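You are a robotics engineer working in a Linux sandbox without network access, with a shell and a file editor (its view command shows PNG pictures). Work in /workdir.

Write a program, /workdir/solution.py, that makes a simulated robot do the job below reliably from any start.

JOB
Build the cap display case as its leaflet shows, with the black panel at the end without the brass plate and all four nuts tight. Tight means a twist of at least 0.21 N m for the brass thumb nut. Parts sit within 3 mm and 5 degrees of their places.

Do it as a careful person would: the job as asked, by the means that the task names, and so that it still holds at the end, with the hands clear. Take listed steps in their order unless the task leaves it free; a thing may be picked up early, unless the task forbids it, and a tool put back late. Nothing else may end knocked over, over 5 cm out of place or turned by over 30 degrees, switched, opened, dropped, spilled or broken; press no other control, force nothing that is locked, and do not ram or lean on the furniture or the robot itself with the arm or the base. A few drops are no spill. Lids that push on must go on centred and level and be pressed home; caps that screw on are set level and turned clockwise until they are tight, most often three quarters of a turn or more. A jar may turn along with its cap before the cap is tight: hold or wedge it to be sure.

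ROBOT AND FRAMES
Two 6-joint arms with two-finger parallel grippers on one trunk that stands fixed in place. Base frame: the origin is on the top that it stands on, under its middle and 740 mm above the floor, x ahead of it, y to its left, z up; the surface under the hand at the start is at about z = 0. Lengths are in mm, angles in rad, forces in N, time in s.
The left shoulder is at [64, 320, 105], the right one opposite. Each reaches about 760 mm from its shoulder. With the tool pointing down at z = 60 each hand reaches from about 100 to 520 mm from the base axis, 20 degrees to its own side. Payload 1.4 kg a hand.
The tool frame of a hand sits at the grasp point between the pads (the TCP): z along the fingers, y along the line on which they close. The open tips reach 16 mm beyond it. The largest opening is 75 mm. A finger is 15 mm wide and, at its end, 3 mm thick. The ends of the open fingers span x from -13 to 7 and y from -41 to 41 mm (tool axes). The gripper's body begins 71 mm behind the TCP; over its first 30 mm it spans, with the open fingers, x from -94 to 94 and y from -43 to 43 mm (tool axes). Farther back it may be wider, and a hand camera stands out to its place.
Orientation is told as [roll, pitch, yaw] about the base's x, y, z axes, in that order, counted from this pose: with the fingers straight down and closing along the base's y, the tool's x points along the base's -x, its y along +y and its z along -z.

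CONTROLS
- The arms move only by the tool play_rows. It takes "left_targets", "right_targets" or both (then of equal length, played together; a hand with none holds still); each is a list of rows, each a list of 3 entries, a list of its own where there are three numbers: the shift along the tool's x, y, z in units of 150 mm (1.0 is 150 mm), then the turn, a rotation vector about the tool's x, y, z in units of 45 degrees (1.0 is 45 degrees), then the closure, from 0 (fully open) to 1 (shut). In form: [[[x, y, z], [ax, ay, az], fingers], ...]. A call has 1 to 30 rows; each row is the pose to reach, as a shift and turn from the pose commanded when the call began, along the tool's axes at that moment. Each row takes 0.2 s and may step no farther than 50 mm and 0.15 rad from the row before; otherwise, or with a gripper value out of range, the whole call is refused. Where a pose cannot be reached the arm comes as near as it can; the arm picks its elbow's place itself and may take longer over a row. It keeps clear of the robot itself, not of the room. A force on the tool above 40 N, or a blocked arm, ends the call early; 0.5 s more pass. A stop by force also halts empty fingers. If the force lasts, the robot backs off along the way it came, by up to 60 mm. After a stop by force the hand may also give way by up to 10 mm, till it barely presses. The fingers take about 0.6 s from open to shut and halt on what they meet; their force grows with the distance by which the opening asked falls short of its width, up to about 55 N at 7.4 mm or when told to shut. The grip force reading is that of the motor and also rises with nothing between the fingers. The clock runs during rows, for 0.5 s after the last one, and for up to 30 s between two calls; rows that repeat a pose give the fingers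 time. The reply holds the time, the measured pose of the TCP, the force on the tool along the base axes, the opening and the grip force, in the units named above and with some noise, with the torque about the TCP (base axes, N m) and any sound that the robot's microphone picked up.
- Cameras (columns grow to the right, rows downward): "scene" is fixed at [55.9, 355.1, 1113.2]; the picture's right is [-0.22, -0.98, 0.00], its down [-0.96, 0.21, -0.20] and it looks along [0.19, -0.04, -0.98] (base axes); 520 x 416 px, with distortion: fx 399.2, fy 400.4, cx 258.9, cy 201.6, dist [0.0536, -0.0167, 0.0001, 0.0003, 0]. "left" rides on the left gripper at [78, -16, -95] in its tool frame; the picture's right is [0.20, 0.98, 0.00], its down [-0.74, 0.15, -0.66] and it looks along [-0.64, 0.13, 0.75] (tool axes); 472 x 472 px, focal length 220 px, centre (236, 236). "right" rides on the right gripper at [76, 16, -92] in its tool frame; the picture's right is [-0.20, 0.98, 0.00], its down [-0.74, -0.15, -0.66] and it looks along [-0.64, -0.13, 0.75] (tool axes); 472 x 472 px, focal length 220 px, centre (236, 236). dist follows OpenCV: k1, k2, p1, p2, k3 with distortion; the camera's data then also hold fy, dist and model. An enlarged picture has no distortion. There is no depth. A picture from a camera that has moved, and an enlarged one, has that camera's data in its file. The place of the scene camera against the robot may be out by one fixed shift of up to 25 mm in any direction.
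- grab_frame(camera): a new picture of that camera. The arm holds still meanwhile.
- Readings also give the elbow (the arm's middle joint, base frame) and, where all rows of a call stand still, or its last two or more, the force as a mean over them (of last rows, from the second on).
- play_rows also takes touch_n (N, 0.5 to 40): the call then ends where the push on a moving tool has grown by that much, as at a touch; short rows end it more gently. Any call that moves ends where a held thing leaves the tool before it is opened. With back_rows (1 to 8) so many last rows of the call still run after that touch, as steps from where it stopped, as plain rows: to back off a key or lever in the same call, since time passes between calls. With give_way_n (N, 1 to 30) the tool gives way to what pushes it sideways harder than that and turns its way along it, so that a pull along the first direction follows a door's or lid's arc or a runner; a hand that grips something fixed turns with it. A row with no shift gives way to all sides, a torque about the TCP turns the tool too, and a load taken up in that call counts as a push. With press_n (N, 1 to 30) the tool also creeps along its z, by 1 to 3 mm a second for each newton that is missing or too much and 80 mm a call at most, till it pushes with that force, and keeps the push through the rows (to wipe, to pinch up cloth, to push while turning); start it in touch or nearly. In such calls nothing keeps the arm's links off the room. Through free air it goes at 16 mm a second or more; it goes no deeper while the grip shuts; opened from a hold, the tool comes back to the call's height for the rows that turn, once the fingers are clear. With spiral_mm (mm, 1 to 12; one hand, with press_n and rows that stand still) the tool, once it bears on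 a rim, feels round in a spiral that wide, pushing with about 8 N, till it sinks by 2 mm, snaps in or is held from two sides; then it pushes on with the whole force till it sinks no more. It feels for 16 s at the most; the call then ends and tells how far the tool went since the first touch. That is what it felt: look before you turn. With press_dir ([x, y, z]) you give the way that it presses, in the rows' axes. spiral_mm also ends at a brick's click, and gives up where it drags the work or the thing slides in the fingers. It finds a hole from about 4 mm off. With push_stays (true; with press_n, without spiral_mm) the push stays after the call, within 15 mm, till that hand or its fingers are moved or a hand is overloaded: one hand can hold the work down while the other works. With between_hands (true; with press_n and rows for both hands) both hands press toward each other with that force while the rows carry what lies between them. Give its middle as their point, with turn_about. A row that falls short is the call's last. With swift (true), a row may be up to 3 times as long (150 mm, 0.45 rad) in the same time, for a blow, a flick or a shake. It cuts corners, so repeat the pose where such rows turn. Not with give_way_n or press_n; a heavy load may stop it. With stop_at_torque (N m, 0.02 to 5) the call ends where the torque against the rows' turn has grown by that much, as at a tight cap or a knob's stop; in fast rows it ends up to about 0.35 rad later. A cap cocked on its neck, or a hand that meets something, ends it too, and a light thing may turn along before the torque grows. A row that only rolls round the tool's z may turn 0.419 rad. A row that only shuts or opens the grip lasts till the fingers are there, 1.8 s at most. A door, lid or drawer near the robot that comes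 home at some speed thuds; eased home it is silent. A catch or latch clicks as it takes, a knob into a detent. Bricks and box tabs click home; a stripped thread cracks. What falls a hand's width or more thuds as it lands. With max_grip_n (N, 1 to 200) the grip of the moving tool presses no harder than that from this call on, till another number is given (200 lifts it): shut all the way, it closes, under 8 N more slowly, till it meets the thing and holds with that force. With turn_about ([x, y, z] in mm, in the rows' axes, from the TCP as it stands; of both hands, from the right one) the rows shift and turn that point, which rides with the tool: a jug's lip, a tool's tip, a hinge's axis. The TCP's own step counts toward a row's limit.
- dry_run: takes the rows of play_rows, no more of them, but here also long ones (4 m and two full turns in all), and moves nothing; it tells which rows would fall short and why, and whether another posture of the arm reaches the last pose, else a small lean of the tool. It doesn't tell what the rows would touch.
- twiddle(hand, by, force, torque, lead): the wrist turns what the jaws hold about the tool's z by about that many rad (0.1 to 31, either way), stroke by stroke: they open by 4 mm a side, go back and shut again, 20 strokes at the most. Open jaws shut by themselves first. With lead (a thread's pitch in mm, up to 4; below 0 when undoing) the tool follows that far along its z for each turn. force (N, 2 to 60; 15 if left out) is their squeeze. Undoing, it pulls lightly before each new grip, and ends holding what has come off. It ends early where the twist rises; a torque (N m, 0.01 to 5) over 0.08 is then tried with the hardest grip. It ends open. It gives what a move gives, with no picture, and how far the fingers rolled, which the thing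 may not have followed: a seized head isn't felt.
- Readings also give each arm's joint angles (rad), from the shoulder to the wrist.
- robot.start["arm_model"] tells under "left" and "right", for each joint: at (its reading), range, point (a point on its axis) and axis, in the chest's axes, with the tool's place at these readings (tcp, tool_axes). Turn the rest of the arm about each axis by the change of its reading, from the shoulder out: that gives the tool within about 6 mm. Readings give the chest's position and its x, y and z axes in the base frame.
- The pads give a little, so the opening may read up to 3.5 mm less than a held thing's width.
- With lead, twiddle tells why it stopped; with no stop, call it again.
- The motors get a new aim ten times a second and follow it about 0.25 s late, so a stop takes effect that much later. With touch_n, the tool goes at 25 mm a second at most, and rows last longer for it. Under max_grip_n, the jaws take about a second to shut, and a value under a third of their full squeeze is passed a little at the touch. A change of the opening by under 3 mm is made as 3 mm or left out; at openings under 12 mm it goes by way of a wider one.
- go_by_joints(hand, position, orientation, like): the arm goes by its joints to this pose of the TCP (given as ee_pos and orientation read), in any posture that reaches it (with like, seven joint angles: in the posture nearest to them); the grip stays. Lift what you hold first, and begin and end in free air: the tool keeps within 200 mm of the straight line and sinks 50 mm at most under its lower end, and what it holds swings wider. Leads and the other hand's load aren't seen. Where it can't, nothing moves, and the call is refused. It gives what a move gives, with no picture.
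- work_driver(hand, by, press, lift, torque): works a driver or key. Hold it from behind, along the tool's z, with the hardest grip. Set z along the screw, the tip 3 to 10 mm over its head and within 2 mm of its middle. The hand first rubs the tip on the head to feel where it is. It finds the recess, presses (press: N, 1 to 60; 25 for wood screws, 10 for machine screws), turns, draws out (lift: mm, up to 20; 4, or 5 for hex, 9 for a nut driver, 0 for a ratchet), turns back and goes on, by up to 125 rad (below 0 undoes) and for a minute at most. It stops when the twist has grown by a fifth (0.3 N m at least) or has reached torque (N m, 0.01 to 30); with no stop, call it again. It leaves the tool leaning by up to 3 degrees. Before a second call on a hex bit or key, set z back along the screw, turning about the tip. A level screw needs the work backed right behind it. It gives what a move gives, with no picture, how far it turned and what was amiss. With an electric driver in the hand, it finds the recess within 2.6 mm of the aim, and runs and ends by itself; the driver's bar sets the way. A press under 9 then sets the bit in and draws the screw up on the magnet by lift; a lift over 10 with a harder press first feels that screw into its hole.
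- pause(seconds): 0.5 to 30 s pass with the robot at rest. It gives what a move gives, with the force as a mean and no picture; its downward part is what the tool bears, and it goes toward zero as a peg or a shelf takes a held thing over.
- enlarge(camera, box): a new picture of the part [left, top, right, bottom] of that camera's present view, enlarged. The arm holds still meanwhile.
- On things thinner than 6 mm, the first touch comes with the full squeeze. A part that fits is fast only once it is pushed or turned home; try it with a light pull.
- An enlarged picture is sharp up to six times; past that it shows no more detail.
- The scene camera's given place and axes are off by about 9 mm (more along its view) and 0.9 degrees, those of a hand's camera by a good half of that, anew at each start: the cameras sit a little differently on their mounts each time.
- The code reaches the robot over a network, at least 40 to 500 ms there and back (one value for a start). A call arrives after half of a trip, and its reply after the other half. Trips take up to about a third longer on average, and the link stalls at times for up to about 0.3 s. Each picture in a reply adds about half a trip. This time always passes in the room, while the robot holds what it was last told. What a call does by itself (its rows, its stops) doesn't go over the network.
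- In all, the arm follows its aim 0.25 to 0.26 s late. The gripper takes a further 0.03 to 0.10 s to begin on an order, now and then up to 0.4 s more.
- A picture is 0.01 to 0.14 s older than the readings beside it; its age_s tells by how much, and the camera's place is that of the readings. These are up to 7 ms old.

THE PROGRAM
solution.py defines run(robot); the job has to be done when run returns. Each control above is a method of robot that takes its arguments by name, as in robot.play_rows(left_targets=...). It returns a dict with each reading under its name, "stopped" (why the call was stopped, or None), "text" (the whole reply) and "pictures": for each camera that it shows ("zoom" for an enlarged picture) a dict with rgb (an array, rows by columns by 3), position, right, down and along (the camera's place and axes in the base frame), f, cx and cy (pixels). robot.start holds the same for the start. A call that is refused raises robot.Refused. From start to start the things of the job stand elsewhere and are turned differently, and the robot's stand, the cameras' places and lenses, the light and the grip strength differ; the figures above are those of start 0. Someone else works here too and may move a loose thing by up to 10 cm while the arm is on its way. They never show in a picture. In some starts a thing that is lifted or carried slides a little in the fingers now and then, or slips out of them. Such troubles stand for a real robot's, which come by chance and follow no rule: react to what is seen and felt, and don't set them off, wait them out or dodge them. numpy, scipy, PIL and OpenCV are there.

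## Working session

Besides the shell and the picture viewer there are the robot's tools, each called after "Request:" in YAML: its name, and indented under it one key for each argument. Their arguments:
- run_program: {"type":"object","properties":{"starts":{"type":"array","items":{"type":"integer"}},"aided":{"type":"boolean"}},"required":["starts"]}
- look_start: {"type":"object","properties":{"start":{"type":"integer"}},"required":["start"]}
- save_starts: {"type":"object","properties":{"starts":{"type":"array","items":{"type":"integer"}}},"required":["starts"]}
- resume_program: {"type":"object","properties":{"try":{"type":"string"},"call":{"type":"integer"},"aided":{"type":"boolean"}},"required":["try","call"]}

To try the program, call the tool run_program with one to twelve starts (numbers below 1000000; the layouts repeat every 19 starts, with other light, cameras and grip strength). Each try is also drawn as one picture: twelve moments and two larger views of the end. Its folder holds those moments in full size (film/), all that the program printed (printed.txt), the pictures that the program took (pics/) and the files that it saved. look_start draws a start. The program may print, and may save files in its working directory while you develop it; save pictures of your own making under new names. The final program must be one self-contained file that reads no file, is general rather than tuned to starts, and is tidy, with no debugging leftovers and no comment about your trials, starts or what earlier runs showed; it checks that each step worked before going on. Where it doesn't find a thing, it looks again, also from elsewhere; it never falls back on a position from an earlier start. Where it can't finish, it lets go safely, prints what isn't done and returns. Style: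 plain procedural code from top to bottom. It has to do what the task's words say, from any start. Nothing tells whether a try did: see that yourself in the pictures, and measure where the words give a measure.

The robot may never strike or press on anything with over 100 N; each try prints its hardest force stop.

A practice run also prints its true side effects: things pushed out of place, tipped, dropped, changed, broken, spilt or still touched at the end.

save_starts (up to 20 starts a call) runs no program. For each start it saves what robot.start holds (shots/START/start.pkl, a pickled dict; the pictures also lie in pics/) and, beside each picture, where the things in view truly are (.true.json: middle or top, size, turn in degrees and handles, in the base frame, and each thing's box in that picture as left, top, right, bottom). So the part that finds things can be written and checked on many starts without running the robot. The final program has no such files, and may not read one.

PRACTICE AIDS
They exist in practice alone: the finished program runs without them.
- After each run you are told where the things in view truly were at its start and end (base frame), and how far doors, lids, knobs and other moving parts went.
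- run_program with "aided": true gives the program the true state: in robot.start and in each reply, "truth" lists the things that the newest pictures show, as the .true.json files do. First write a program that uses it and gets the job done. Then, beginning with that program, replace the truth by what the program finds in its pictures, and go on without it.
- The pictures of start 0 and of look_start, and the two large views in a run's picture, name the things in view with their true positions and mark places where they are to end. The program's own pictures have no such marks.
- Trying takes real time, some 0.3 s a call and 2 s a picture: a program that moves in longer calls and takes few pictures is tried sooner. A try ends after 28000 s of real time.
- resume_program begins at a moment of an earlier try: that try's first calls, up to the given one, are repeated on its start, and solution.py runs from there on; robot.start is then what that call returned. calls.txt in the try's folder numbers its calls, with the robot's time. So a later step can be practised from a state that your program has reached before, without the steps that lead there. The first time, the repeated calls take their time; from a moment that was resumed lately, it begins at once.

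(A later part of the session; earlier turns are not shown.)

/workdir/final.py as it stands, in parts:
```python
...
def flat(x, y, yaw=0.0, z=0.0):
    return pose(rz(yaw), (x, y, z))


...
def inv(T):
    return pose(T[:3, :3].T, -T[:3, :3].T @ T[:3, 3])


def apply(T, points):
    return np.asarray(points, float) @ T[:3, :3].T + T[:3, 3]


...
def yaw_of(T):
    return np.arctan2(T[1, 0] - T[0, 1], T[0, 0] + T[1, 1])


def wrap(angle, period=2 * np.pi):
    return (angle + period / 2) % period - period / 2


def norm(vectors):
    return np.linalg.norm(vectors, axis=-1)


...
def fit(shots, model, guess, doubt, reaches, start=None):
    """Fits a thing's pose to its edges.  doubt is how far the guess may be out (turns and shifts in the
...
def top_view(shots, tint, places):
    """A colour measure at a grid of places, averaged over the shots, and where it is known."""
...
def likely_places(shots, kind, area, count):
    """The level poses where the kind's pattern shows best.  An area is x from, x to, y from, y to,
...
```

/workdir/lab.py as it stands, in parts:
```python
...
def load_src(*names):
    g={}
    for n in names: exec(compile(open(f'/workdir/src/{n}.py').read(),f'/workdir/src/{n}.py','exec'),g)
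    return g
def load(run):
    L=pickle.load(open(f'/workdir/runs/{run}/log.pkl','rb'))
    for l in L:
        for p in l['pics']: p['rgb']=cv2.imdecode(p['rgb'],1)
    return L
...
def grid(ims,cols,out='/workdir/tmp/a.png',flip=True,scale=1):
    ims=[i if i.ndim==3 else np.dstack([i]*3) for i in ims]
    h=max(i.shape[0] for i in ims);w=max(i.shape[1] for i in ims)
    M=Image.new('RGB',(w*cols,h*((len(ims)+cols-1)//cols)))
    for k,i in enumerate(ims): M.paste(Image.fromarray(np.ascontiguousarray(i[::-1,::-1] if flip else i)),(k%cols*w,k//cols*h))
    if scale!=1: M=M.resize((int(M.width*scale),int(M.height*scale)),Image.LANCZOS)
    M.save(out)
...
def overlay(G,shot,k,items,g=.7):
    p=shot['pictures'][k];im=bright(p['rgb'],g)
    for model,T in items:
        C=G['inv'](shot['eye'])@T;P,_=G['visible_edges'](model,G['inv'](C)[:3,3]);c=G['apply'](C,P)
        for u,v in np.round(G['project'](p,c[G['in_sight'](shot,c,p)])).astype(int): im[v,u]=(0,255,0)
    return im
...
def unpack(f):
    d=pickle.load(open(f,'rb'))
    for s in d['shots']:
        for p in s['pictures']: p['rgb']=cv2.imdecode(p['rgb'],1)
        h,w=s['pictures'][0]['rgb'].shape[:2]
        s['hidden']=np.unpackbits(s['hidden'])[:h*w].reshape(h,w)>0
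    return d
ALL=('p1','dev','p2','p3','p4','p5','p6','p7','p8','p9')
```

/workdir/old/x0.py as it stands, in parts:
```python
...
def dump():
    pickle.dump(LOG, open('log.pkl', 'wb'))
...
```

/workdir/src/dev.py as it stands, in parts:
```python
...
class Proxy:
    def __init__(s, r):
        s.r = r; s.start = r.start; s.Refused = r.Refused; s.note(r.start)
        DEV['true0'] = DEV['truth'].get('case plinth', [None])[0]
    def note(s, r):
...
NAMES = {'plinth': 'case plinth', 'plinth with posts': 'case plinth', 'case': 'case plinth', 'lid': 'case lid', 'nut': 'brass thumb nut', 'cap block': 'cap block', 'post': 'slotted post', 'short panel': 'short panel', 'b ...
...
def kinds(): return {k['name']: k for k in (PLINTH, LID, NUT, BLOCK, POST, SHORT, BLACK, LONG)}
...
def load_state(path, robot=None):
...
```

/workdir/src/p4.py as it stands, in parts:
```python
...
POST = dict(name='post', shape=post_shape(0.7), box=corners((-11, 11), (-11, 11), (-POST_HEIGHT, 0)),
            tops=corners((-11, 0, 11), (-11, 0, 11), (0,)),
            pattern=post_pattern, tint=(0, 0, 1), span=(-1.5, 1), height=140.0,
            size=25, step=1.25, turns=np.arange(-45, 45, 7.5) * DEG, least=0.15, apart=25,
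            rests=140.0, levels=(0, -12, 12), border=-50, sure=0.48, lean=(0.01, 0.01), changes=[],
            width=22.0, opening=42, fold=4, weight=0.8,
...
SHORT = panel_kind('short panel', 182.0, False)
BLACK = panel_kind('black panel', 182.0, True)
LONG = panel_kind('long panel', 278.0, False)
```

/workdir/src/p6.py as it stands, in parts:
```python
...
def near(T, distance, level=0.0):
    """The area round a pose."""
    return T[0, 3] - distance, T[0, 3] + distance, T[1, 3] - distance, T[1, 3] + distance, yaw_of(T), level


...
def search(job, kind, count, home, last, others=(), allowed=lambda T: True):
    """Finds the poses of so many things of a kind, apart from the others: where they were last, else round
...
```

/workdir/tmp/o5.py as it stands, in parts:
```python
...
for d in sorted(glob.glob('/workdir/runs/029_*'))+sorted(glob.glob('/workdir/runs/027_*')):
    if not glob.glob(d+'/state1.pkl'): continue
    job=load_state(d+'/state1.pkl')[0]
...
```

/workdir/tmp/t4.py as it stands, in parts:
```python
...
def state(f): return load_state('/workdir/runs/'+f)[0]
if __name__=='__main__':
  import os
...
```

View /workdir/runs/029_start19/film.png

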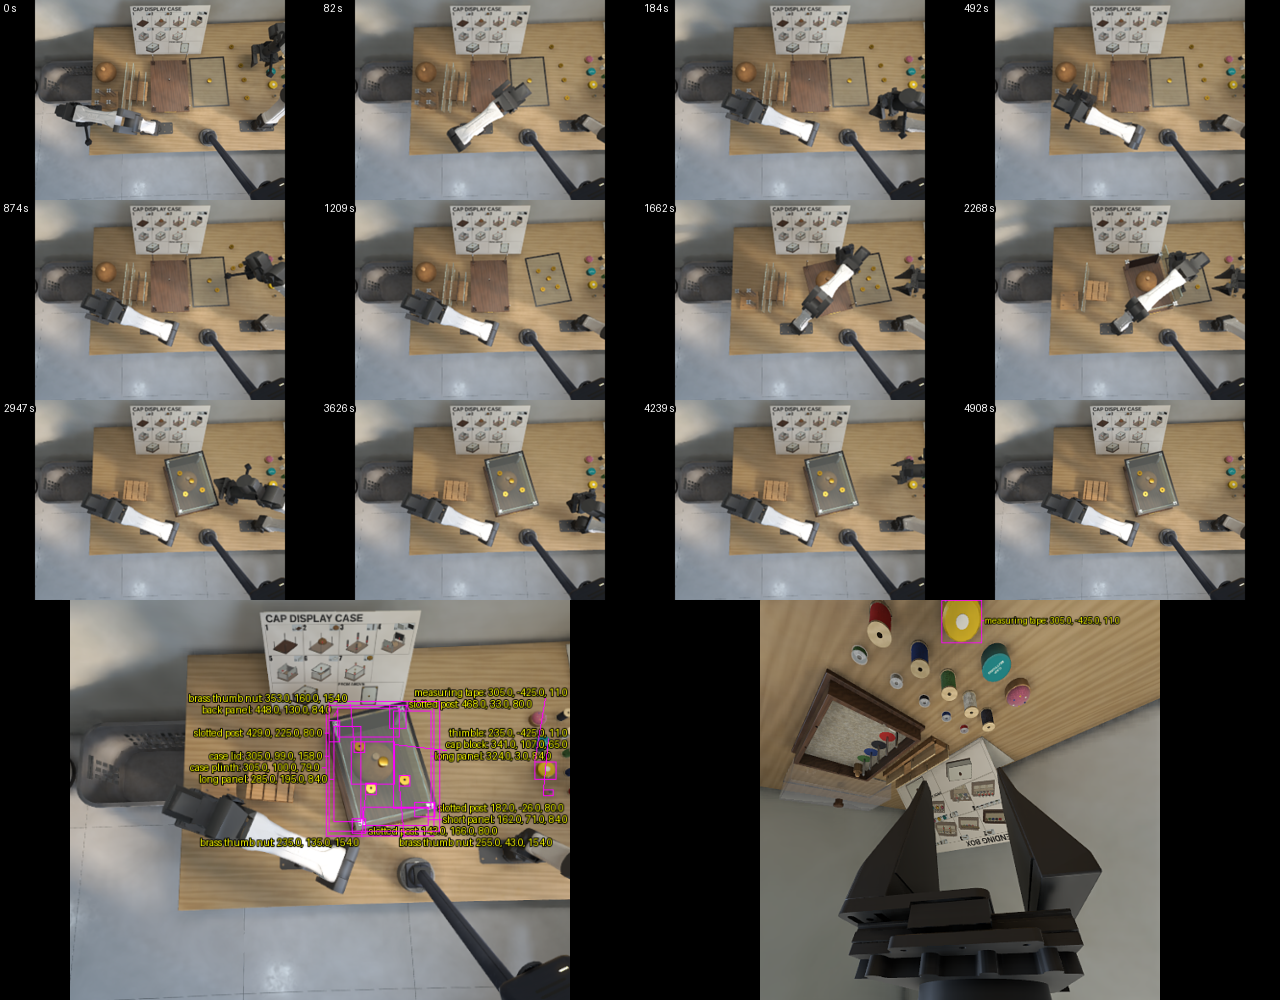

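```bash
cd /workdir && sed -n '/STEP 16/,/TROUBLE/p' runs/029_start19/out.txt | tail -12; for d in runs/029_start{21,23,29,35,36} runs/027_start* runs/028*; do echo $d; grep -E -A3 "captive" $d/out.txt | tr -d '\n' | sed 's/\[[0-9]*\] captive/\n captive/g' | cut -c1-170; echo; done; sed -n '/STEP 18/,/STEP 19/p' runs/029_start23/out.txt | grep -v twist | cut -c1-170
```

```text
[1335] case_left plinth [300.1  99.    0.4] d [-0.1  0.   0.1] [ 0.5 -0.3  0.4] yaw 11.8 lean [0.  0.1] agree 0.57 
[1335] held nut [460.6  32.3 188.7] d [ 0.1 -0.4 -0.1] [-0.9 -0.6  0.2] yaw -0.0 lean [ 0.1 -0.3] agree 0.77 
[1340] case_left plinth [300.   99.    0.4] d [-0.1  0.1  0.1] [ 0.5 -0.3  0.4] yaw 11.8 lean [0.  0.1] agree 0.56 
[1340] held nut [460.7  31.6 164.4] d [ 0.  -0.1 -0. ] [-0.8  0.2 -0.6] yaw -0.0 lean [ 0.2 -0.1] agree 0.84 
[1343] lower 13.6 [[-0.0, 0.2, 13.6]] [ 0.8 -0.4  0.4] 26.7
[1344] lower 6.8 [[1.4, -0.1, 6.8]] [ 2.1 -3.   1.9] 26.7
[1347] captive 1.9576508652988056 [[ 1.58  0.84  6.9 ]
 [ 0.79 -0.92  6.6 ]
 [ 1.14  0.08  6.69]]
[1349] twist 6.10 0.0 27.0
[1352] WIDTH 14.3
[1352] TROUBLE the nut is not in the fingers
runs/029_start21

 captive 1.9103951712692102 [[-0.22  1.07  6.08] [-1.03 -0.65  5.88] [-0.58 -0.01  6.18]][1300] twist 6.10 0.03 26.6--
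 captive 1.7530677651923323 [[-0.48  1.15  6.02] [-0.66 -0.45  5.35] [-0.67 -0.2   6.04]][1444] twist 6.10 0.05 25.6--
 captive 1.4783521924110348 [[-0.56  1.42  6.18] [-1.91  0.85  6.35] [-1.04  1.19  6.26]][1584] twist 6.14 0.04 27.2--
 captive 1.823741648672099 [[-0.18  0.54  4.64] [-0.96 -0.26  3.2 ] [-0.66  0.65  3.98]][1755] twist 6.14 0.05 26.6

runs/029_start23

 captive 1.400751102058556 [[ 1.89  0.27  5.64] [ 1.16 -0.9   5.9 ] [ 1.36 -0.64  6.1 ]][1566] twist 6.10 0.05 25.5--
 captive 0.5582222111495339 [[ 0.07  0.29  5.24] [ 0.23 -0.21  5.45] [-0.12  0.05  5.49]][1706] twist 6.10 0.02 25.5--
 captive 1.7374391082749476 [[ 0.24  1.17  6.01] [-1.45  0.85  6.25] [-0.73  0.64  6.17]][1854] twist 6.14 0.01 25.5--
 captive 1.8306810041380859 [[ 0.01  0.72  5.29] [-1.22  0.44  3.97] [-0.39  0.87  5.  ]][2105] twist 6.17 0.05 25.5

runs/029_start29

 captive 1.3293144946026771 [[ 0.78  0.39  5.98] [ 0.21 -0.8   6.16] [ 0.57 -0.12  6.06]][2411] twist 6.10 0.05 25.5--
 captive 0.6442128278025046 [[ 0.07  0.71  6.58] [-0.04  0.08  6.55] [ 0.09  0.31  6.46]][2552] twist 6.10 0.04 27.3--
 captive 1.4741452734026448 [[ 0.2   1.15  6.51] [-1.11  1.52  7.07] [-0.58  1.46  6.7 ]][2700] twist 6.14 0.04 26.8--
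 captive 2.0852608630813676 [[ 0.55  0.23  6.08] [-0.88  0.25  4.56] [-0.29  0.77  5.54]][2871] twist 6.16 0.02 27.0

runs/029_start35

 captive 1.6103204118723626 [[-0.03  0.84  6.38] [-0.94 -0.49  6.31] [-0.39 -0.09  6.34]][1369] twist 6.10 0.03 27.0--
 captive 1.4958296373630213 [[-0.85  0.8   6.68] [-0.95 -0.67  6.43] [-1.09  0.13  6.65]][1507] twist 6.10 0.03 26.7--
 captive 1.5249266204203298 [[ 0.46  0.    6.27] [-0.92 -0.56  6.59] [-0.35 -0.34  6.41]][1644] twist 6.14 0.03 26.9--
 captive 1.4921469884061174 [[ 0.55  0.44  5.23] [-0.45 -0.49  5.83] [ 0.29  0.02  5.7 ]][1812] twist 6.14 0.04 27.0

runs/029_start36

 captive 1.649776601589558 [[ 0.84 -0.14  5.63] [ 0.21 -1.6   5.2 ] [ 0.29 -1.15  5.62]][1479] twist 6.10 0.04 25.4--
 captive 1.4417757706741108 [[ 0.12  0.64  5.13] [ 0.27 -0.77  4.89] [ 0.22  0.24  5.41]][1622] twist 6.10 0.04 25.6--
 captive 1.4089729072018522 [[ 1.08  0.38  4.89] [-0.04 -0.47  5.03] [ 0.51 -0.02  5.09]][1766] twist 6.14 0.02 25.6--
 captive 1.8631049207294297 [[ 0.27  1.04  4.46] [-0.22 -0.6   3.74] [-0.08  0.09  4.56]][1935] twist 6.12 0.02 26.7

runs/027_start1

 captive 1.5877137147802454 [[ 0.5  -0.17  6.82] [-0.24 -1.51  7.23] [ 0.31 -0.63  7.08]][1544] stroke 0.23 [0.09 0.61 5.87] [0.02] 27.0--
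 captive 1.1906553033661553 [[ 0.03  0.9   6.61] [-0.4  -0.21  6.6 ] [-0.36  0.33  6.59]][1694] stroke 0.19 [ 0.61 -0.    6.31] [0.03] 26.2--
 captive 1.3594323843913874 [[ 1.19 -0.24  5.77] [-0.14 -0.39  5.97] [ 0.51 -0.12  6.1 ]][1845] stroke 0.24 [-0.45  0.11  5.36] [0.03] 26.8--
 captive 1.962711554366778 [[ 0.25  0.26  6.08] [-0.9  -0.6   4.75] [-0.4   0.35  5.55]][2014] stroke 0.24 [0.01 1.02 4.91] [0.04] 25.5

runs/027_start10

runs/027_start11

 captive 1.576214460556517 [[ 0.87  0.12  6.26] [ 0.21 -1.19  5.67] [ 0.71 -0.49  6.33]][1211] stroke 0.23 [1.26 2.91 5.29] [0.03] 27.0--
 captive 1.5737909804451877 [[-0.2   0.66  6.33] [-0.56 -0.81  5.9 ] [-0.38  0.12  6.28]][1431] stroke 0.19 [-0.15  1.61  5.51] [0.04] 25.6--
 captive 1.5970349789119167 [[ 0.98  0.15  5.88] [-0.28 -0.79  5.61] [ 0.5  -0.35  5.81]][1575] stroke 0.24 [1.69 1.01 4.7 ] [0.04] 25.4--
 captive 1.1312229930824025 [[-1.2   0.12  6.24] [-0.84 -0.68  5.52] [-0.93 -0.05  5.95]][1747] stroke 0.26 [0.53 0.71 5.68] [0.05] 25.4

runs/027_start12

 captive 1.8094857121209271 [[ 1.52 -0.13  6.78] [ 0.84 -1.78  6.45] [ 0.95 -1.14  6.58]][1132] stroke 0.23 [0.13 0.88 6.17] [0.04] 25.3--
 captive 2.0401212205048918 [[ 0.58  0.24  6.35] [ 0.22 -1.42  7.47] [ 0.23 -0.18  7.44]][1288] stroke 0.19 [ 0.66 -1.22  5.13] [0.05] 25.6--
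 captive 1.5096082702188949 [[ 1.28  0.65  6.53] [-0.14  0.24  6.24] [ 0.64  0.39  6.3 ]][1433] stroke 0.22 [ 0.23 -0.17  5.67] [0.02] 25.6--
 captive 1.2394671673320443 [[ 0.55 -0.23  6.91] [-0.56 -0.76  6.85] [ 0.11 -0.04  6.71]][1603] stroke 0.24 [0.1  0.61 6.35] [0.] 25.5

runs/027_start2

runs/027_start3

 captive 1.8058173696145305 [[ 1.43 -0.03  5.9 ] [ 0.45 -1.53  6.1 ] [ 0.97 -0.72  6.2 ]][1252] stroke 0.23 [1.05 1.29 5.73] [0.04] 25.5--
 captive 1.2738302382422475 [[ 0.69  0.2   6.51] [ 0.96 -1.01  6.22] [ 0.6  -0.53  6.33]][1406] stroke 0.19 [0.69 1.22 6.14] [0.06] 25.5--
 captive 1.457920179202969 [[ 1.12  0.4   6.13] [-0.22 -0.11  5.88] [ 0.28  0.12  5.86]][1548] stroke 0.22 [1.07 0.35 5.75] [0.01] 26.9--
 captive 1.0342968190556836 [[0.81 0.67 6.63] [0.11 0.1  6.13] [0.92 0.74 5.97]][1722] stroke 0.24 [0.65 0.65 4.41] [0.05] 26.6

runs/027_start4

runs/027_start5

 captive 1.522947052898513 [[ 0.65 -0.21  6.45] [-0.29 -1.4   6.41] [ 0.37 -0.65  6.59]][1249] stroke 0.23 [0.2  0.21 6.43] [0.02] 25.4--
 captive 0.9534751770987413 [[-0.22  0.01  6.37] [-0.23 -0.93  6.19] [-0.14 -0.41  6.3 ]][1399] stroke 0.19 [-0.07  0.15  6.03] [0.07] 25.6--
 captive 1.3875147204238805 [[ 0.84 -0.07  5.72] [-0.47 -0.51  5.68] [ 0.11 -0.17  5.73]][1549] stroke 0.24 [-0.12 -0.43  5.57] [0.01] 27.1--
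 captive 1.7740565342750392 [[ 0.46  0.76  6.36] [-0.34 -0.38  5.26] [ 0.14  0.28  6.72]][1727] stroke 0.24 [-0.09 -0.67  5.93] [0.06] 27.0

runs/027_start6

 captive 1.6338900916960366 [[ 0.18 -0.23  5.94] [-0.43 -1.73  6.15] [ 0.03 -0.91  5.88]][1107] stroke 0.23 [1.23 2.13 6.88] [0.07] 27.0--
 captive 1.2580786774265589 [[-0.93  0.39  5.97] [-0.7  -0.66  5.31] [-0.91 -0.15  5.54]][1254] stroke 0.19 [0.17 1.76 6.03] [0.04] 25.7--
 captive 0.9627292082224534 [[ 1.34 -0.25  5.47] [ 0.53 -0.74  5.64] [ 0.84 -0.6   5.49]][1394] stroke 0.24 [0.89 0.08 6.42] [0.03] 26.7--
 captive 1.6680244491189857 [[-0.71  0.67  5.57] [-1.89 -0.07  4.66] [-1.32  0.43  5.19]][1568] stroke 0.24 [1.29 2.27 5.36] [0.04] 25.7

runs/027_start7

 captive 1.1975313765195297 [[ 1.31  0.17  5.59] [ 0.44 -0.61  5.32] [ 0.63 -0.45  5.92]][1615] stroke 0.23 [ 0.56 -2.41  7.16] [0.02] 25.3--
 captive 9.765746785540077 [[ 2.34  5.16  8.83] [ 0.37 -4.4   8.41] [ 0.32 -2.2   8.68]][1792] AGAIN the nut does not sit on its rod--
 captive 2.3901503532885044 [[-0.66  2.83  5.39] [-1.21  0.51  5.58] [-1.2   0.96  5.51]][1905] stroke 0.19 [9.71 3.43 7.4 ] [0.06] 27.2

runs/027_start8

runs/027_start9

runs/028_start8

 captive 2.134525142632591 [[ 0.63 -0.05  6.52] [ 0.01 -2.04  6.06] [ 0.35 -1.1   6.47]][1416] twist 6.10 0.06 27.2--
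 captive 1.9842406145502691 [[ 0.16  0.37  4.73] [ 0.18 -1.57  4.3 ] [-0.03 -0.7   4.98]][1564] twist 6.10 0.03 27.2

[1817] STEP 18 nut 3
[1817] stroke [  25.    -68.4   -40.06 -125.06]
[1822] hover nut [254.2  37.4 147.4] d [-0. -0. -0.] [-0.5 -4.1  0.2] yaw 17.2 lean [-0.  0.] agree 0.91 
[1825] gripped 26.2 [ 0.09 -0.11 -0.08 -0.67 -0.77 -0.28]
[1826] lifted [-0.58 -0.39  0.34] [-1.4  1.7 -1.7] 26.2
[1833] case_left plinth [306.   93.7   1.4] d [ 0.   0.2 -0.1] [ 2.  -3.2  1.4] yaw 10.8 lean [0.2 0. ] agree 0.63 
[1833] held nut [175.4 -26.6 188.2] d [-0.6 -0.4  0. ] [-2.9  2.6 -1.6] yaw -0.3 lean [-0.1  0.6] agree 0.93 
[1838] case_left plinth [305.6  94.4   1.1] d [ 0.   0.3 -0.1] [ 1.7 -2.5  1.1] yaw 10.9 lean [0.2 0. ] agree 0.68 
[1838] held nut [178.9 -27.5 164.9] d [-0.  -0.3  0. ] [-0.1  0.4  0.6] yaw -0.0 lean [-0.2 -0.2] agree 0.91 
[1839] lower 13.7 [[0.1, -0.2, 13.7]] [ 0.  -1.8  1.1] 26.2
[1840] lower 10.9 [[0.4, -0.8, 10.9]] [-0.5 -1.3  3.9] 26.2
[1841] STIR 1 [10.92]
[1842] lower 10.9 [[1.2, -0.4, 10.9]] [ 0.6 -2.   4.3] 26.2
[1843] PECK (-0.3, 0)
[1848] lower 15.0 [[0.4, 0.1, 15.0]] [-0.6 -0.2 -1.6] 26.2
[1849] lower 6.3 [[0.1, -0.5, 6.3]] [1.  0.2 2.2] 26.2
[1852] captive 1.7374391082749476 [[ 0.24  1.17  6.01]
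 [-1.45  0.85  6.25]
 [-0.73  0.64  6.17]]
[1941] WIDTH 29.3
[1941] TROUBLE the nut is not in the fingers
[1958] locate plinth [305.2  96.9  -0.1] d [0.2 0.1 0.2] [ 1.8  0.  -0.1] yaw 11.2 lean [ 0.1 -0.2] agree 0.47 
[1969] locate nut [178.9 -27.4 148.3] d [ 0.   0.  -0.1] [-2.1  0.2  1.1] yaw 0.2 lean [ 0. -0.] agree 0.80 
[1978] locate nut [234.  132.7 147.6] d [ 0.  -0.  -3.8] [-2.9  0.9  0.4] yaw 7.4 lean [-0. -0.] agree 0.75 
[1980] stroke [  25.    -68.06  -39.73 -124.73]
[2072] case_left plinth [307.   93.5   0.2] d [-0.   0.1 -0.3] [ 1.1 -3.6  0.2] yaw 10.9 lean [0.1 0. ] agree 0.56 
[2072] confirm nut [179.2 -25.6 148.3] d [-0.1 -0.1  0. ] [-1.8  2.   1.1] yaw 0.0 lean [-0.1  0.1] agree 0.91 
[2072] CHECKPOINT 19 real 2736 s
[2072] STEP 19 nut 4
```

```bash
cd /workdir && ls shots/9 shots/9/pics; python3 -c "
import json;d=json.load(open('/workdir/shots/9/pics/000_scene.true.json'));print(d if isinstance(d,list) else d.keys())" | cut -c1-900; cat > tmp/lb.py <<'E'
from t4 import *
import json,re
K=kinds()
def layout(st):
    t={}
    for f in glob.glob(f'/workdir/shots/{st%19}/pics/*.true.json'):
        d=json.load(open(f)); d=d if isinstance(d,list) else d['things']
        for x in d:
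            if all(np.hypot(*np.subtract(x['centre'],y['centre'])[:2])>3 for y in t.get(x['name'],[])): t.setdefault(x['name'],[]).append(x)
    return t
def dataset(pat='02[789]_*'):
    out=[]
    for d in sorted(glob.glob('/workdir/runs/'+pat)):
        if not glob.glob(d+'/state1.pkl'): continue
        st=int(d.split('start')[1]); t=layout(st); job,_,dev=load_state(d+'/state1.pkl')
        txt=open(d+'/out.txt').read(); m=re.search(r'\[(\d+)\] STEP 2 ',txt); end=int(m[1]) if m else 1e9
        p=t['case plinth'][0]; yaw=np.radians(p['yaw']+90); yaw=wrap(yaw,np.pi)
        M=job['case']['pose']@inv(flat(*p['centre'][:2],yaw))
        for f in sorted(glob.glob(d+'/k*_locate_*')):
            if int(f.split('/k')[1][:4])>end: continue
            x=pickle.load(open(f,'rb')); kind=K[x['kind']]
            c=apply(x['T'],kind['box'].mean(0)); tr=[apply(M,y['centre']) for y in t.get(NAMES[x['kind']],[])]
            if not tr: continue
            e=min(tr,key=lambda y:norm((y-c)[:2]))
            out.append((f,x['kind'],(c-e),e))
    return out
if __name__=='__main__':
    D=dataset(); pickle.dump(D,open('/workdir/tmp/ds.pkl','wb'))
    import collections
    print(collections.Counter((k,norm(e[:2])<8) for f,k,e,_ in D))
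E
cd tmp && python3 lb.py
```

```text
shots/9:
pics
start.pkl

shots/9/pics:
000_left.json
000_left.png
000_left.true.json
000_right.json
000_right.png
000_right.true.json
000_scene.json
000_scene.png
000_scene.true.json
dict_keys(['time_s', 'things'])
Counter({('post', np.False_): 100, ('post', np.True_): 98, ('nut', np.True_): 81, ('short panel', np.False_): 51, ('long panel', np.False_): 49, ('long panel', np.True_): 43, ('cap block', np.True_): 26, ('lid', np.True_): 23, ('black panel', np.True_): 21, ('cap block', np.False_): 21, ('short panel', np.True_): 20, ('nut', np.False_): 16, ('lid', np.False_): 12})
```

```bash
cd /workdir && cat > tmp/lb2.py <<'E'
from t4 import *
K=kinds()
D=pickle.load(open('ds.pkl','rb'))
def showing(shots,kind,T):
    step=kind['step']; half=int(kind['size']/step)
    u,v=np.mgrid[-half:half+1,-half:half+1]*step
    places=apply(T,np.dstack([u,v,0*u+kind['height']-kind['rests']]))
    view,known=top_view(shots,kind['tint'],places)
    if not known.any(): return 0,view
    view=np.clip(view-np.median(view[known]),*kind['span'])*known
    return min((k*view).sum() for k in kind['pattern'](u,v)),view
R=[]
for f,k,e,c in D:
    d=unpack(f); kind=K[k]
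    ag=fit(d['shots'],kind['shape'],d['T'],[1e-5]*3+[1e-3]*3,(1.5,))[1]
    each=[fit([s],kind['shape'],d['T'],[1e-5]*3+[1e-3]*3,(1.5,))[1] for s in d['shots']]
    sc=showing(d['shots'],kind,d['T'])[0]
    se=[showing([s],kind,d['T'])[0] for s in d['shots']]
    R.append((f,k,e,ag,each,sc,se))
pickle.dump(R,open('ds2.pkl','wb'))
E
cd tmp && time python3 lb2.py && cat > lb3.py <<'E'
import pickle,numpy as np
np.set_printoptions(precision=2,suppress=True,linewidth=200)
R=pickle.load(open('ds2.pkl','rb'))
for k in sorted({r[1] for r in R}):
    rows=[r for r in R if r[1]==k]
    good=lambda r: np.hypot(*r[2][:2])<8
    T=[r for r in rows if good(r)];F=[r for r in rows if not good(r)]
    print('==',k,len(T),len(F))
    print(' true agree',np.sort([r[3] for r in T])[:10],' score',np.sort([r[5] for r in T])[:10])
    print(' false agree',-np.sort([-r[3] for r in F])[:10],' score',-np.sort([-r[5] for r in F])[:10])
    for r in sorted(T,key=lambda r:r[3])[:4]: print('   T',r[0][14:],r[2],'%.2f'%r[3],np.array(r[4]),'%.2f'%r[5],np.array(r[6]))
    for r in sorted(F,key=lambda r:-r[3])[:6]: print('   F',r[0][14:],r[2],'%.2f'%r[3],np.array(r[4]),'%.2f'%r[5],np.array(r[6]))
E
python3 lb3.py
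```

```text
== black panel 21 0
 true agree [0.58 0.68 0.68 0.69 0.69 0.72 0.72 0.72 0.73 0.74]  score [0.06 0.24 0.26 0.36 0.38 0.38 0.4  0.43 0.43 0.44]
 false agree []  score []
   T 029_start29/k0620_locate_black.pkl [-2.42 -1.3   0.7 ] 0.58 [0.08 0.39 0.78] 0.56 [0.79 0.01 0.75]
   T 029_start26/k1297_locate_black.pkl [-0.44  1.42  0.94] 0.68 [0.27 0.78 0.59] 0.06 [-0.32  0.64 -0.44]
   T 027_start3/k0329_locate_black.pkl [-0.02 -0.03 -0.52] 0.68 [0.67 0.43 0.65] 0.38 [0.61 0.06 0.37]
   T 029_start19/k0307_locate_black.pkl [-0.97 -0.88  2.09] 0.69 [0.51 0.22 0.81] 0.70 [0.19 0.65 1.  ]
== cap block 26 21
 true agree [0.39 0.52 0.53 0.55 0.57 0.59 0.59 0.6  0.61 0.63]  score [0.1  0.11 0.11 0.12 0.13 0.13 0.15 0.15 0.15 0.15]
 false agree [0.32 0.31 0.3  0.25 0.25 0.25 0.24 0.23 0.22 0.21]  score [0.22 0.17 0.15 0.15 0.14 0.14 0.13 0.13 0.13 0.13]
   T 029_start24/k0418_locate_cap.pkl [-4.88 -3.67  1.53] 0.39 [0.32 0.29 0.28] 0.15 [0.17 0.16 0.16]
   T 027_start5/k0414_locate_cap.pkl [-0.39  0.72  0.92] 0.52 [0.27 0.5  0.37] 0.18 [0.18 0.17 0.19]
   T 029_start24/k1259_locate_cap.pkl [-3.79 -0.65  2.97] 0.53 [0.37 0.42 0.42] 0.12 [0.18 0.05 0.13]
   T 029_start29/k0509_locate_cap.pkl [-3.12  6.42 -0.52] 0.55 [0.61 0.41 0.28] 0.13 [0.18 0.05 0.14]
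   F 029_start29/k0500_locate_cap.pkl [5.81 6.83 0.08] 0.32 [0.2  0.26 0.24] 0.14 [0.17 0.14 0.12]
   F 029_start29/k0446_locate_cap.pkl [7.85 7.5  0.1 ] 0.31 [0.23 0.23 0.25] 0.13 [0.14 0.16 0.12]
   F 029_start24/k0438_locate_cap.pkl [11.45 10.11  0.37] 0.30 [0.18 0.27 0.21] 0.14 [0.19 0.11 0.16]
   F 029_start33/k0329_locate_cap.pkl [-25.88   9.73  -0.07] 0.25 [0.12 0.2  0.25] 0.13 [0.15 0.09 0.12]
   F 027_start11/k0235_locate_cap.pkl [-14.44  12.47  -0.51] 0.25 [0.2  0.2  0.19] 0.15 [0.17 0.09 0.17]
   F 029_start24/k0483_locate_cap.pkl [22.98 13.79 -0.27] 0.25 [0.23 0.18 0.18] 0.15 [0.17 0.18 0.12]
== lid 23 12
 true agree [0.5  0.55 0.57 0.6  0.63 0.63 0.66 0.69 0.69 0.7 ]  score [0.48 0.49 0.53 0.56 0.57 0.59 0.67 0.68 0.69 0.7 ]
 false agree [0.48 0.45 0.4  0.4  0.39 0.36 0.33 0.31 0.29 0.29]  score [0.43 0.4  0.38 0.38 0.38 0.37 0.36 0.31 0.27 0.26]
   T 029_start26/k1314_locate_lid.pkl [ 0.99 -0.96 -3.21] 0.50 [0.32 0.59 0.32] 0.53 [0.15 0.67 0.52]
   T 029_start26/k1392_locate_lid.pkl [ 0.12  0.59 -3.08] 0.55 [0.24 0.64 0.45] 0.48 [0.06 0.59 0.58]
   T 027_start3/k0347_locate_lid.pkl [-0.27  0.79 -3.95] 0.57 [0.75 0.57 0.18] 0.49 [ 0.69  0.63 -0.12]
   T 029_start19/k0324_locate_lid.pkl [ 1.77  1.48 -4.79] 0.60 [0.93 0.31 0.42] 0.69 [0.58 0.5  0.59]
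   F 027_start3/k0371_locate_lid.pkl [-26.15   0.07  -4.08] 0.48 [0.46 0.43 0.46] 0.43 [0.35 0.4  0.42]
   F 029_start26/k1352_locate_lid.pkl [31.25  1.23 -4.81] 0.45 [0.42 0.45 0.41] 0.38 [0.36 0.37 0.32]
   F 027_start3/k0395_locate_lid.pkl [-63.59  -1.87  -3.72] 0.40 [0.38 0.3  0.38] 0.38 [0.32 0.37 0.31]
   F 029_start26/k1417_locate_lid.pkl [-26.88   0.42  -4.53] 0.40 [0.46 0.45 0.17] 0.27 [0.28 0.34 0.11]
   F 029_start26/k1339_locate_lid.pkl [-24.73   0.54  -4.87] 0.39 [0.27 0.38 0.36] 0.36 [0.31 0.33 0.28]
   F 027_start3/k0383_locate_lid.pkl [59.54 -0.53 -2.91] 0.36 [0.27 0.26 0.34] 0.37 [0.26 0.38 0.35]
== long panel 43 49
 true agree [0.64 0.68 0.68 0.69 0.7  0.72 0.72 0.72 0.73 0.73]  score [0.16 0.27 0.31 0.34 0.35 0.36 0.38 0.39 0.39 0.41]
 false agree [0.67 0.65 0.61 0.6  0.6  0.6  0.6  0.57 0.56 0.56]  score [0.49 0.27 0.25 0.21 0.16 0.16 0.14 0.13 0.1  0.09]
   T 027_start8/k0266_locate_long.pkl [-2.1  -0.15 -0.63] 0.64 [0.42 0.51 0.73] 0.34 [0.37 0.32 0.1 ]
   T 029_start23/k0257_locate_long.pkl [-5.51  1.62  0.48] 0.68 [0.71 0.64 0.37] 0.41 [0.27 0.7  0.14]
   T 029_start33/k0476_locate_long.pkl [ 0.04 -0.74  0.66] 0.68 [0.67 0.23 0.84] 0.35 [0.4  0.2  0.28]
   T 029_start19/k0272_locate_long.pkl [-5.85 -2.82  0.99] 0.69 [0.5  0.66 0.6 ] 0.53 [0.49 0.6  0.14]
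   F 027_start10/k0259_locate_long.pkl [14.74 -6.74  0.47] 0.67 [0.46 0.44 0.84] 0.27 [0.24 0.3  0.38]
   F 027_start10/k0284_locate_long.pkl [21.21  6.26 -0.26] 0.65 [0.27 0.58 0.88] 0.16 [0.04 0.14 0.17]
   F 029_start26/k2228_locate_long.pkl [ 58.11 -66.47  -0.09] 0.61 [0.49 0.39 0.49] 0.16 [0.26 0.11 0.13]
   F 029_start26/k0928_locate_long.pkl [ 58.11 -67.36  -0.78] 0.60 [0.61 0.56 0.28] 0.08 [0.09 0.13 0.07]
   F 029_start26/k0459_locate_long.pkl [ 58.27 -68.27  -0.73] 0.60 [0.5  0.62 0.29] 0.14 [0.14 0.13 0.18]
   F 029_start35/k0280_locate_long.pkl [ 3.43 -7.3  -0.08] 0.60 [0.55 0.64 0.46] 0.49 [0.31 0.19 0.59]
== nut 81 16
 true agree [0.52 0.56 0.56 0.6  0.61 0.62 0.63 0.66 0.66 0.67]  score [0.45 0.47 0.48 0.54 0.55 0.57 0.6  0.62 0.63 0.63]
 false agree [0.32 0.31 0.27 0.26 0.25 0.25 0.23 0.23 0.22 0.2 ]  score [0.53 0.52 0.51 0.48 0.24 0.19 0.18 0.16 0.09 0.09]
   T 029_start26/k1587_locate_nut.pkl [-0.92  1.67 -0.35] 0.52 [0.14 0.58 0.32] 0.72 [0.65 0.75 0.71]
   T 027_start12/k0365_locate_nut.pkl [-1.25  1.57 -0.05] 0.56 [0.93 0.25 0.27] 0.68 [0.71 0.63 0.66]
   T 029_start26/k1663_locate_nut.pkl [-1.31  1.4  -0.46] 0.56 [0.25 0.39 0.41] 0.74 [0.63 0.74 0.71]
   T 027_start1/k0348_locate_nut.pkl [-1.21 -1.47  1.17] 0.60 [0.19 0.4  0.66] 0.74 [0.67 0.75 0.74]
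   F 029_start26/k1606_locate_nut.pkl [ -48.41 -140.94    0.06] 0.32 [0.21 0.18 0.21] 0.51 [0.5  0.52 0.46]
   F 027_start11/k0441_locate_nut.pkl [  7.7  344.84   0.25] 0.31 [0.18 0.22 0.27] 0.03 [0.02 0.02 0.06]
   F 029_start26/k1672_locate_nut.pkl [ -45.1  -138.93    0.18] 0.27 [0.19 0.18 0.2 ] 0.52 [0.6  0.47 0.47]
   F 027_start1/k0369_locate_nut.pkl [-152.55 -106.19   -0.07] 0.26 [0.15 0.14 0.23] 0.53 [0.45 0.53 0.5 ]
   F 029_start26/k1553_locate_nut.pkl [ 114.35 -128.33   -0.  ] 0.25 [0.19 0.11 0.24] 0.09 [0.12 0.02 0.15]
   F 029_start26/k1615_locate_nut.pkl [ -26.52 -143.43   -0.13] 0.25 [0.09 0.16 0.2 ] 0.19 [0.16 0.15 0.36]
== post 98 100
 true agree [0.41 0.45 0.51 0.57 0.62 0.62 0.62 0.64 0.66 0.67]  score [-0.16 -0.11 -0.05  0.52  0.54  0.6   0.6   0.63  0.64  0.64]
 false agree [0.55 0.48 0.43 0.41 0.4  0.4  0.4  0.39 0.39 0.39]  score [0.38 0.3  0.28 0.12 0.1  0.1  0.09 0.09 0.06 0.06]
   T 029_start24/k0668_locate_post.pkl [-0.05 -7.47  1.34] 0.41 [0.24 0.27 0.27] -0.16 [-0.07 -0.18 -0.27]
   T 029_start24/k0195_locate_post.pkl [-0.01 -6.94  0.1 ] 0.45 [0.25 0.32 0.29] -0.05 [-0.09  0.01 -0.03]
   T 029_start24/k0707_locate_post.pkl [ 0.53 -6.7   1.32] 0.51 [0.21 0.58 0.27] -0.11 [-0.07 -0.16 -0.11]
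   T 027_start9/k0324_locate_post.pkl [-3.46  1.15 -0.06] 0.57 [0.49 0.33 0.46] 0.54 [0.2  0.67 0.56]
   F 029_start29/k0406_locate_post.pkl [ -6.27 -14.23   0.47] 0.55 [0.46 0.36 0.36] 0.38 [0.47 0.5  0.16]
   F 029_start33/k0241_locate_post.pkl [-19.39  -9.32  -0.8 ] 0.48 [0.19 0.42 0.32] -0.01 [ 0.07 -0.09 -0.07]
   F 029_start24/k0204_locate_post.pkl [25.87  3.85  0.4 ] 0.43 [0.48 0.12 0.38] 0.10 [ 0.31 -0.02 -0.  ]
   F 029_start24/k0717_locate_post.pkl [25.72  4.29  0.72] 0.41 [0.23 0.19 0.43] 0.05 [-0.01 -0.11  0.26]
   F 029_start24/k0395_locate_post.pkl [ -1.32 -14.22   0.71] 0.40 [0.31 0.24 0.26] 0.30 [0.3  0.29 0.29]
   F 029_start24/k0837_locate_post.pkl [-28.59  13.63 -10.23] 0.40 [0.19 0.22 0.31] -0.04 [ 0.06 -0.04 -0.12]
== short panel 20 51
 true agree [0.56 0.62 0.63 0.73 0.73 0.77 0.78 0.79 0.79 0.79]  score [-0.1   0.4   0.48  0.55  0.56  0.57  0.59  0.59  0.63  0.65]
 false agree [0.71 0.63 0.61 0.59 0.59 0.58 0.57 0.54 0.53 0.52]  score [0.43 0.21 0.2  0.14 0.12 0.08 0.07 0.06 0.05 0.05]
   T 029_start26/k1225_locate_short.pkl [-0.44 -4.26 14.19] 0.56 [0.45 0.46 0.44] -0.10 [-0.01 -0.33  0.01]
   T 027_start7/k0288_locate_short.pkl [-0.83  1.8  -0.17] 0.62 [0.78 0.24 0.53] 0.80 [0.76 0.54 0.92]
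   T 029_start23/k0287_locate_short.pkl [-2.7   3.44  1.44] 0.63 [0.81 0.59 0.34] 0.56 [0.66 0.79 0.18]
   T 027_start9/k0385_locate_short.pkl [-2.25  0.32  0.56] 0.73 [0.67 0.4  0.61] 0.63 [0.65 0.71 0.39]
   F 029_start26/k2530_locate_short.pkl [-66.29 105.28  10.05] 0.71 [0.67 0.6  0.41] 0.08 [ 0.01  0.25 -0.17]
   F 029_start26/k0559_locate_short.pkl [27.4  80.84 -0.91] 0.63 [0.78 0.47 0.3 ] 0.43 [0.39 0.34 0.19]
   F 029_start26/k1263_locate_short.pkl [-69.54  75.27  13.94] 0.61 [0.42 0.48 0.45] -0.06 [ 0.16 -0.25  0.03]
   F 029_start26/k1046_locate_short.pkl [-55.54  67.66   1.53] 0.59 [0.49 0.37 0.31] 0.21 [0.19 0.09 0.36]
   F 029_start26/k1212_locate_short.pkl [-65.62  75.09  19.77] 0.59 [0.7  0.22 0.51] 0.14 [ 0.32 -0.06  0.27]
   F 029_start26/k1087_locate_short.pkl [-61.05  72.22  12.64] 0.58 [0.14 0.59 0.47] 0.01 [-0.01  0.05  0.16]
real	0m32.704s
user	0m30.467s
sys	0m2.168s
```

```bash
cd /workdir && ls runs/029_start29 | grep -v pkl; cat > tmp/lb4.py <<'E'
from lb import *
D=pickle.load(open('ds.pkl','rb'))
import collections
by=collections.defaultdict(list)
for f,k,e,c in D:
    if norm(e[:2])<5: by[(f.split('/')[3],k)].append((f,c))
def distinct(l):
    o=[]
    for f,c in l:
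        if all(norm(c-x)>5 for _,x in o): o.append((f,c))
    return o
def rank(C,c,kind,tol):
    for i,T in enumerate(C):
        if (abs((inv(T)@[*c,1])[:2])<tol).all(): return i
    return -1
for run in sorted({r for r,_ in by}):
    P=distinct(by[run,'post']);out=[]
    for f,c in P:
        d=unpack(f);C=likely_places(d['shots'],POST,near(d['T'],110)[:4]+(yaw_of(d['T']),0),8)
        out.append([rank(C,x,POST,(5,5)) for g,x in P])
    L=distinct(by[run,'long panel']);o2=[];sh=[]
    for f,c in L:
        d=unpack(f);sh+=d['shots'];C=likely_places(d['shots'],LONG,near(d['T'],130),6)
        o2.append([rank(C,x,LONG,(30,7)) for g,x in L])
    o3=[]
    for kind in SHORT,BLACK:
        if sh and by[run,kind['name']]:
            C=likely_places(sh,kind,near(d['T'],140),8); o3.append(rank(C,by[run,kind['name']][0][1],kind,(30,7)))
    print(run,out,o2,o3,flush=True)
E
cd tmp && time python3 lb4.py
```

```text
calls.txt
film
film.png
out.txt
pics
printed.txt
solution.py
027_start1 [[0, 1, 2, 6], [0, 1, 2, 3], [1, 0, 3, 2], [1, 0, 3, 2]] [[0, 1], [1, 0]] [0, 0]
027_start10 [[0, 1, 5, 2], [0, 1, 4, 3], [0, 2, 1, 3], [0, 3, 1, 2]] [] []
027_start11 [[1, 0, -1, -1], [2, 0, 1, 3], [2, 0, 1, 3], [3, 1, 0, 2]] [[0, 2], [0, 1]] [0, 0]
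027_start12 [[0, -1, 1, 2], [0, 1, 2, 3], [1, 0, 2, 3], [0, -1, 2, 1]] [[1, 0], [1, 0]] [0, 0]
027_start3 [[0, 1, 2, 3], [3, 0, 1, -1], [2, 0, 1, 3], [3, 0, 1, 2]] [[0, 1], [1, 0]] [0, 0]
027_start5 [[0, 2, 1, 7], [2, 0, 3, 4], [0, 1, 2, 3], [5, 0, -1, 1]] [[0, 1], [1, 0]] [0, 0]
027_start6 [[1, 4, 0, 2], [1, 2, 0, 3], [1, 5, 0, 3], [0, 2, 1, 3]] [[0, 1], [0, 1]] [0, 0]
027_start7 [[0, 2, 3, 1], [0, 2, 3, 1], [0, 2, 3, 1], [1, -1, 2, 0]] [[1, 0], [0, 1]] [0, 1]
027_start8 [[0, 1, 2, 3], [1, 0, 3, 2], [0, -1, 1, 2], [3, 0, 1, 2]] [[1, 0], [0, 1]] [0, 0]
027_start9 [[1, 0, 4, -1], [2, 1, -1, -1], [1, 0, 2, 3], [-1, 0, 5, 1]] [[1, 0], [1, 0]] [0, 0]
029_start19 [[0, 2, 1, 4], [2, 0, -1, 1], [0, 3, 1, 2], [1, 3, 0, 2]] [[5]] [0, 0]
029_start20 [[0, 1, 3, -1], [1, 0, -1, -1], [0, 1, 2, 3], [2, 0, 3, 1]] [[0, 1], [0, 1]] [6, 0]
029_start21 [[0, 1, 2, 3], [0, 1, 2, 3], [1, 2, 0, 3], [2, 0, -1, 1]] [[0, 2], [1, 0]] [0]
029_start23 [] [[0]] [-1]
029_start24 [[0, 2, 3], [2, 0, -1], [1, 3, 2]] [[1]] []
029_start26 [[0, 2, 3, 1], [-1, 0, 1, 2], [0, 1, 3, 2], [0, -1, 2, 1]] [[1]] [-1, 0]
029_start28 [[2, 3, 1, 0], [2, 3, 1, 0], [2, 4, 1, 0], [2, 4, 1, 0]] [[1, 0], [0, 1]] [0, 0]
029_start29 [] [[0]] [0, 0]
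029_start33 [[0, 4, 1], [1, 2, 0], [1, 3, 0]] [[-1, 2], [0, 1]] [0, 0]
029_start35 [[0, 2, 1, 5], [0, 1, 2, 3], [0, 1, 2, 3], [0, 1, 2, 3]] [[1]] [0, 0]
029_start36 [[0, 1, -1, 2], [2, 0, 1, 3], [2, -1, 0, 1], [3, 1, 0, 2]] [[0, 1], [0, 2]] [0, 0]
real	0m18.909s
user	0m18.667s
sys	0m0.551s
```

```bash
cd /workdir && cat > tmp/v2.py <<'E'
import sys; sys.path.insert(0,'/workdir')
from lab import *
G=load_src(*ALL)
K=G['kinds']()
ims=[]
for f in sys.argv[1:]:
    d=unpack(glob.glob('/workdir/runs/'+f+'*')[0])
    row=[]
    for s in d['shots']:
        row.append(overlay(G,s,0,[(d.get('shape') or K.get(d['kind'],K['plinth'])['shape'],d['T'])]))
    if len(row)==1: row+=[overlay(G,s,k,[(K[d['kind']]['shape'],d['T'])]) for k in range(1,len(s['pictures']))]
    ims+=(row+[row[0]*0]*3)[:3]
grid(ims[:12],3)
E
python3 tmp/v2.py 029_start26/k0459 029_start33/k1806_hover 029_start33/k1859 029_start33/k1884
```

```text
(no output)
```

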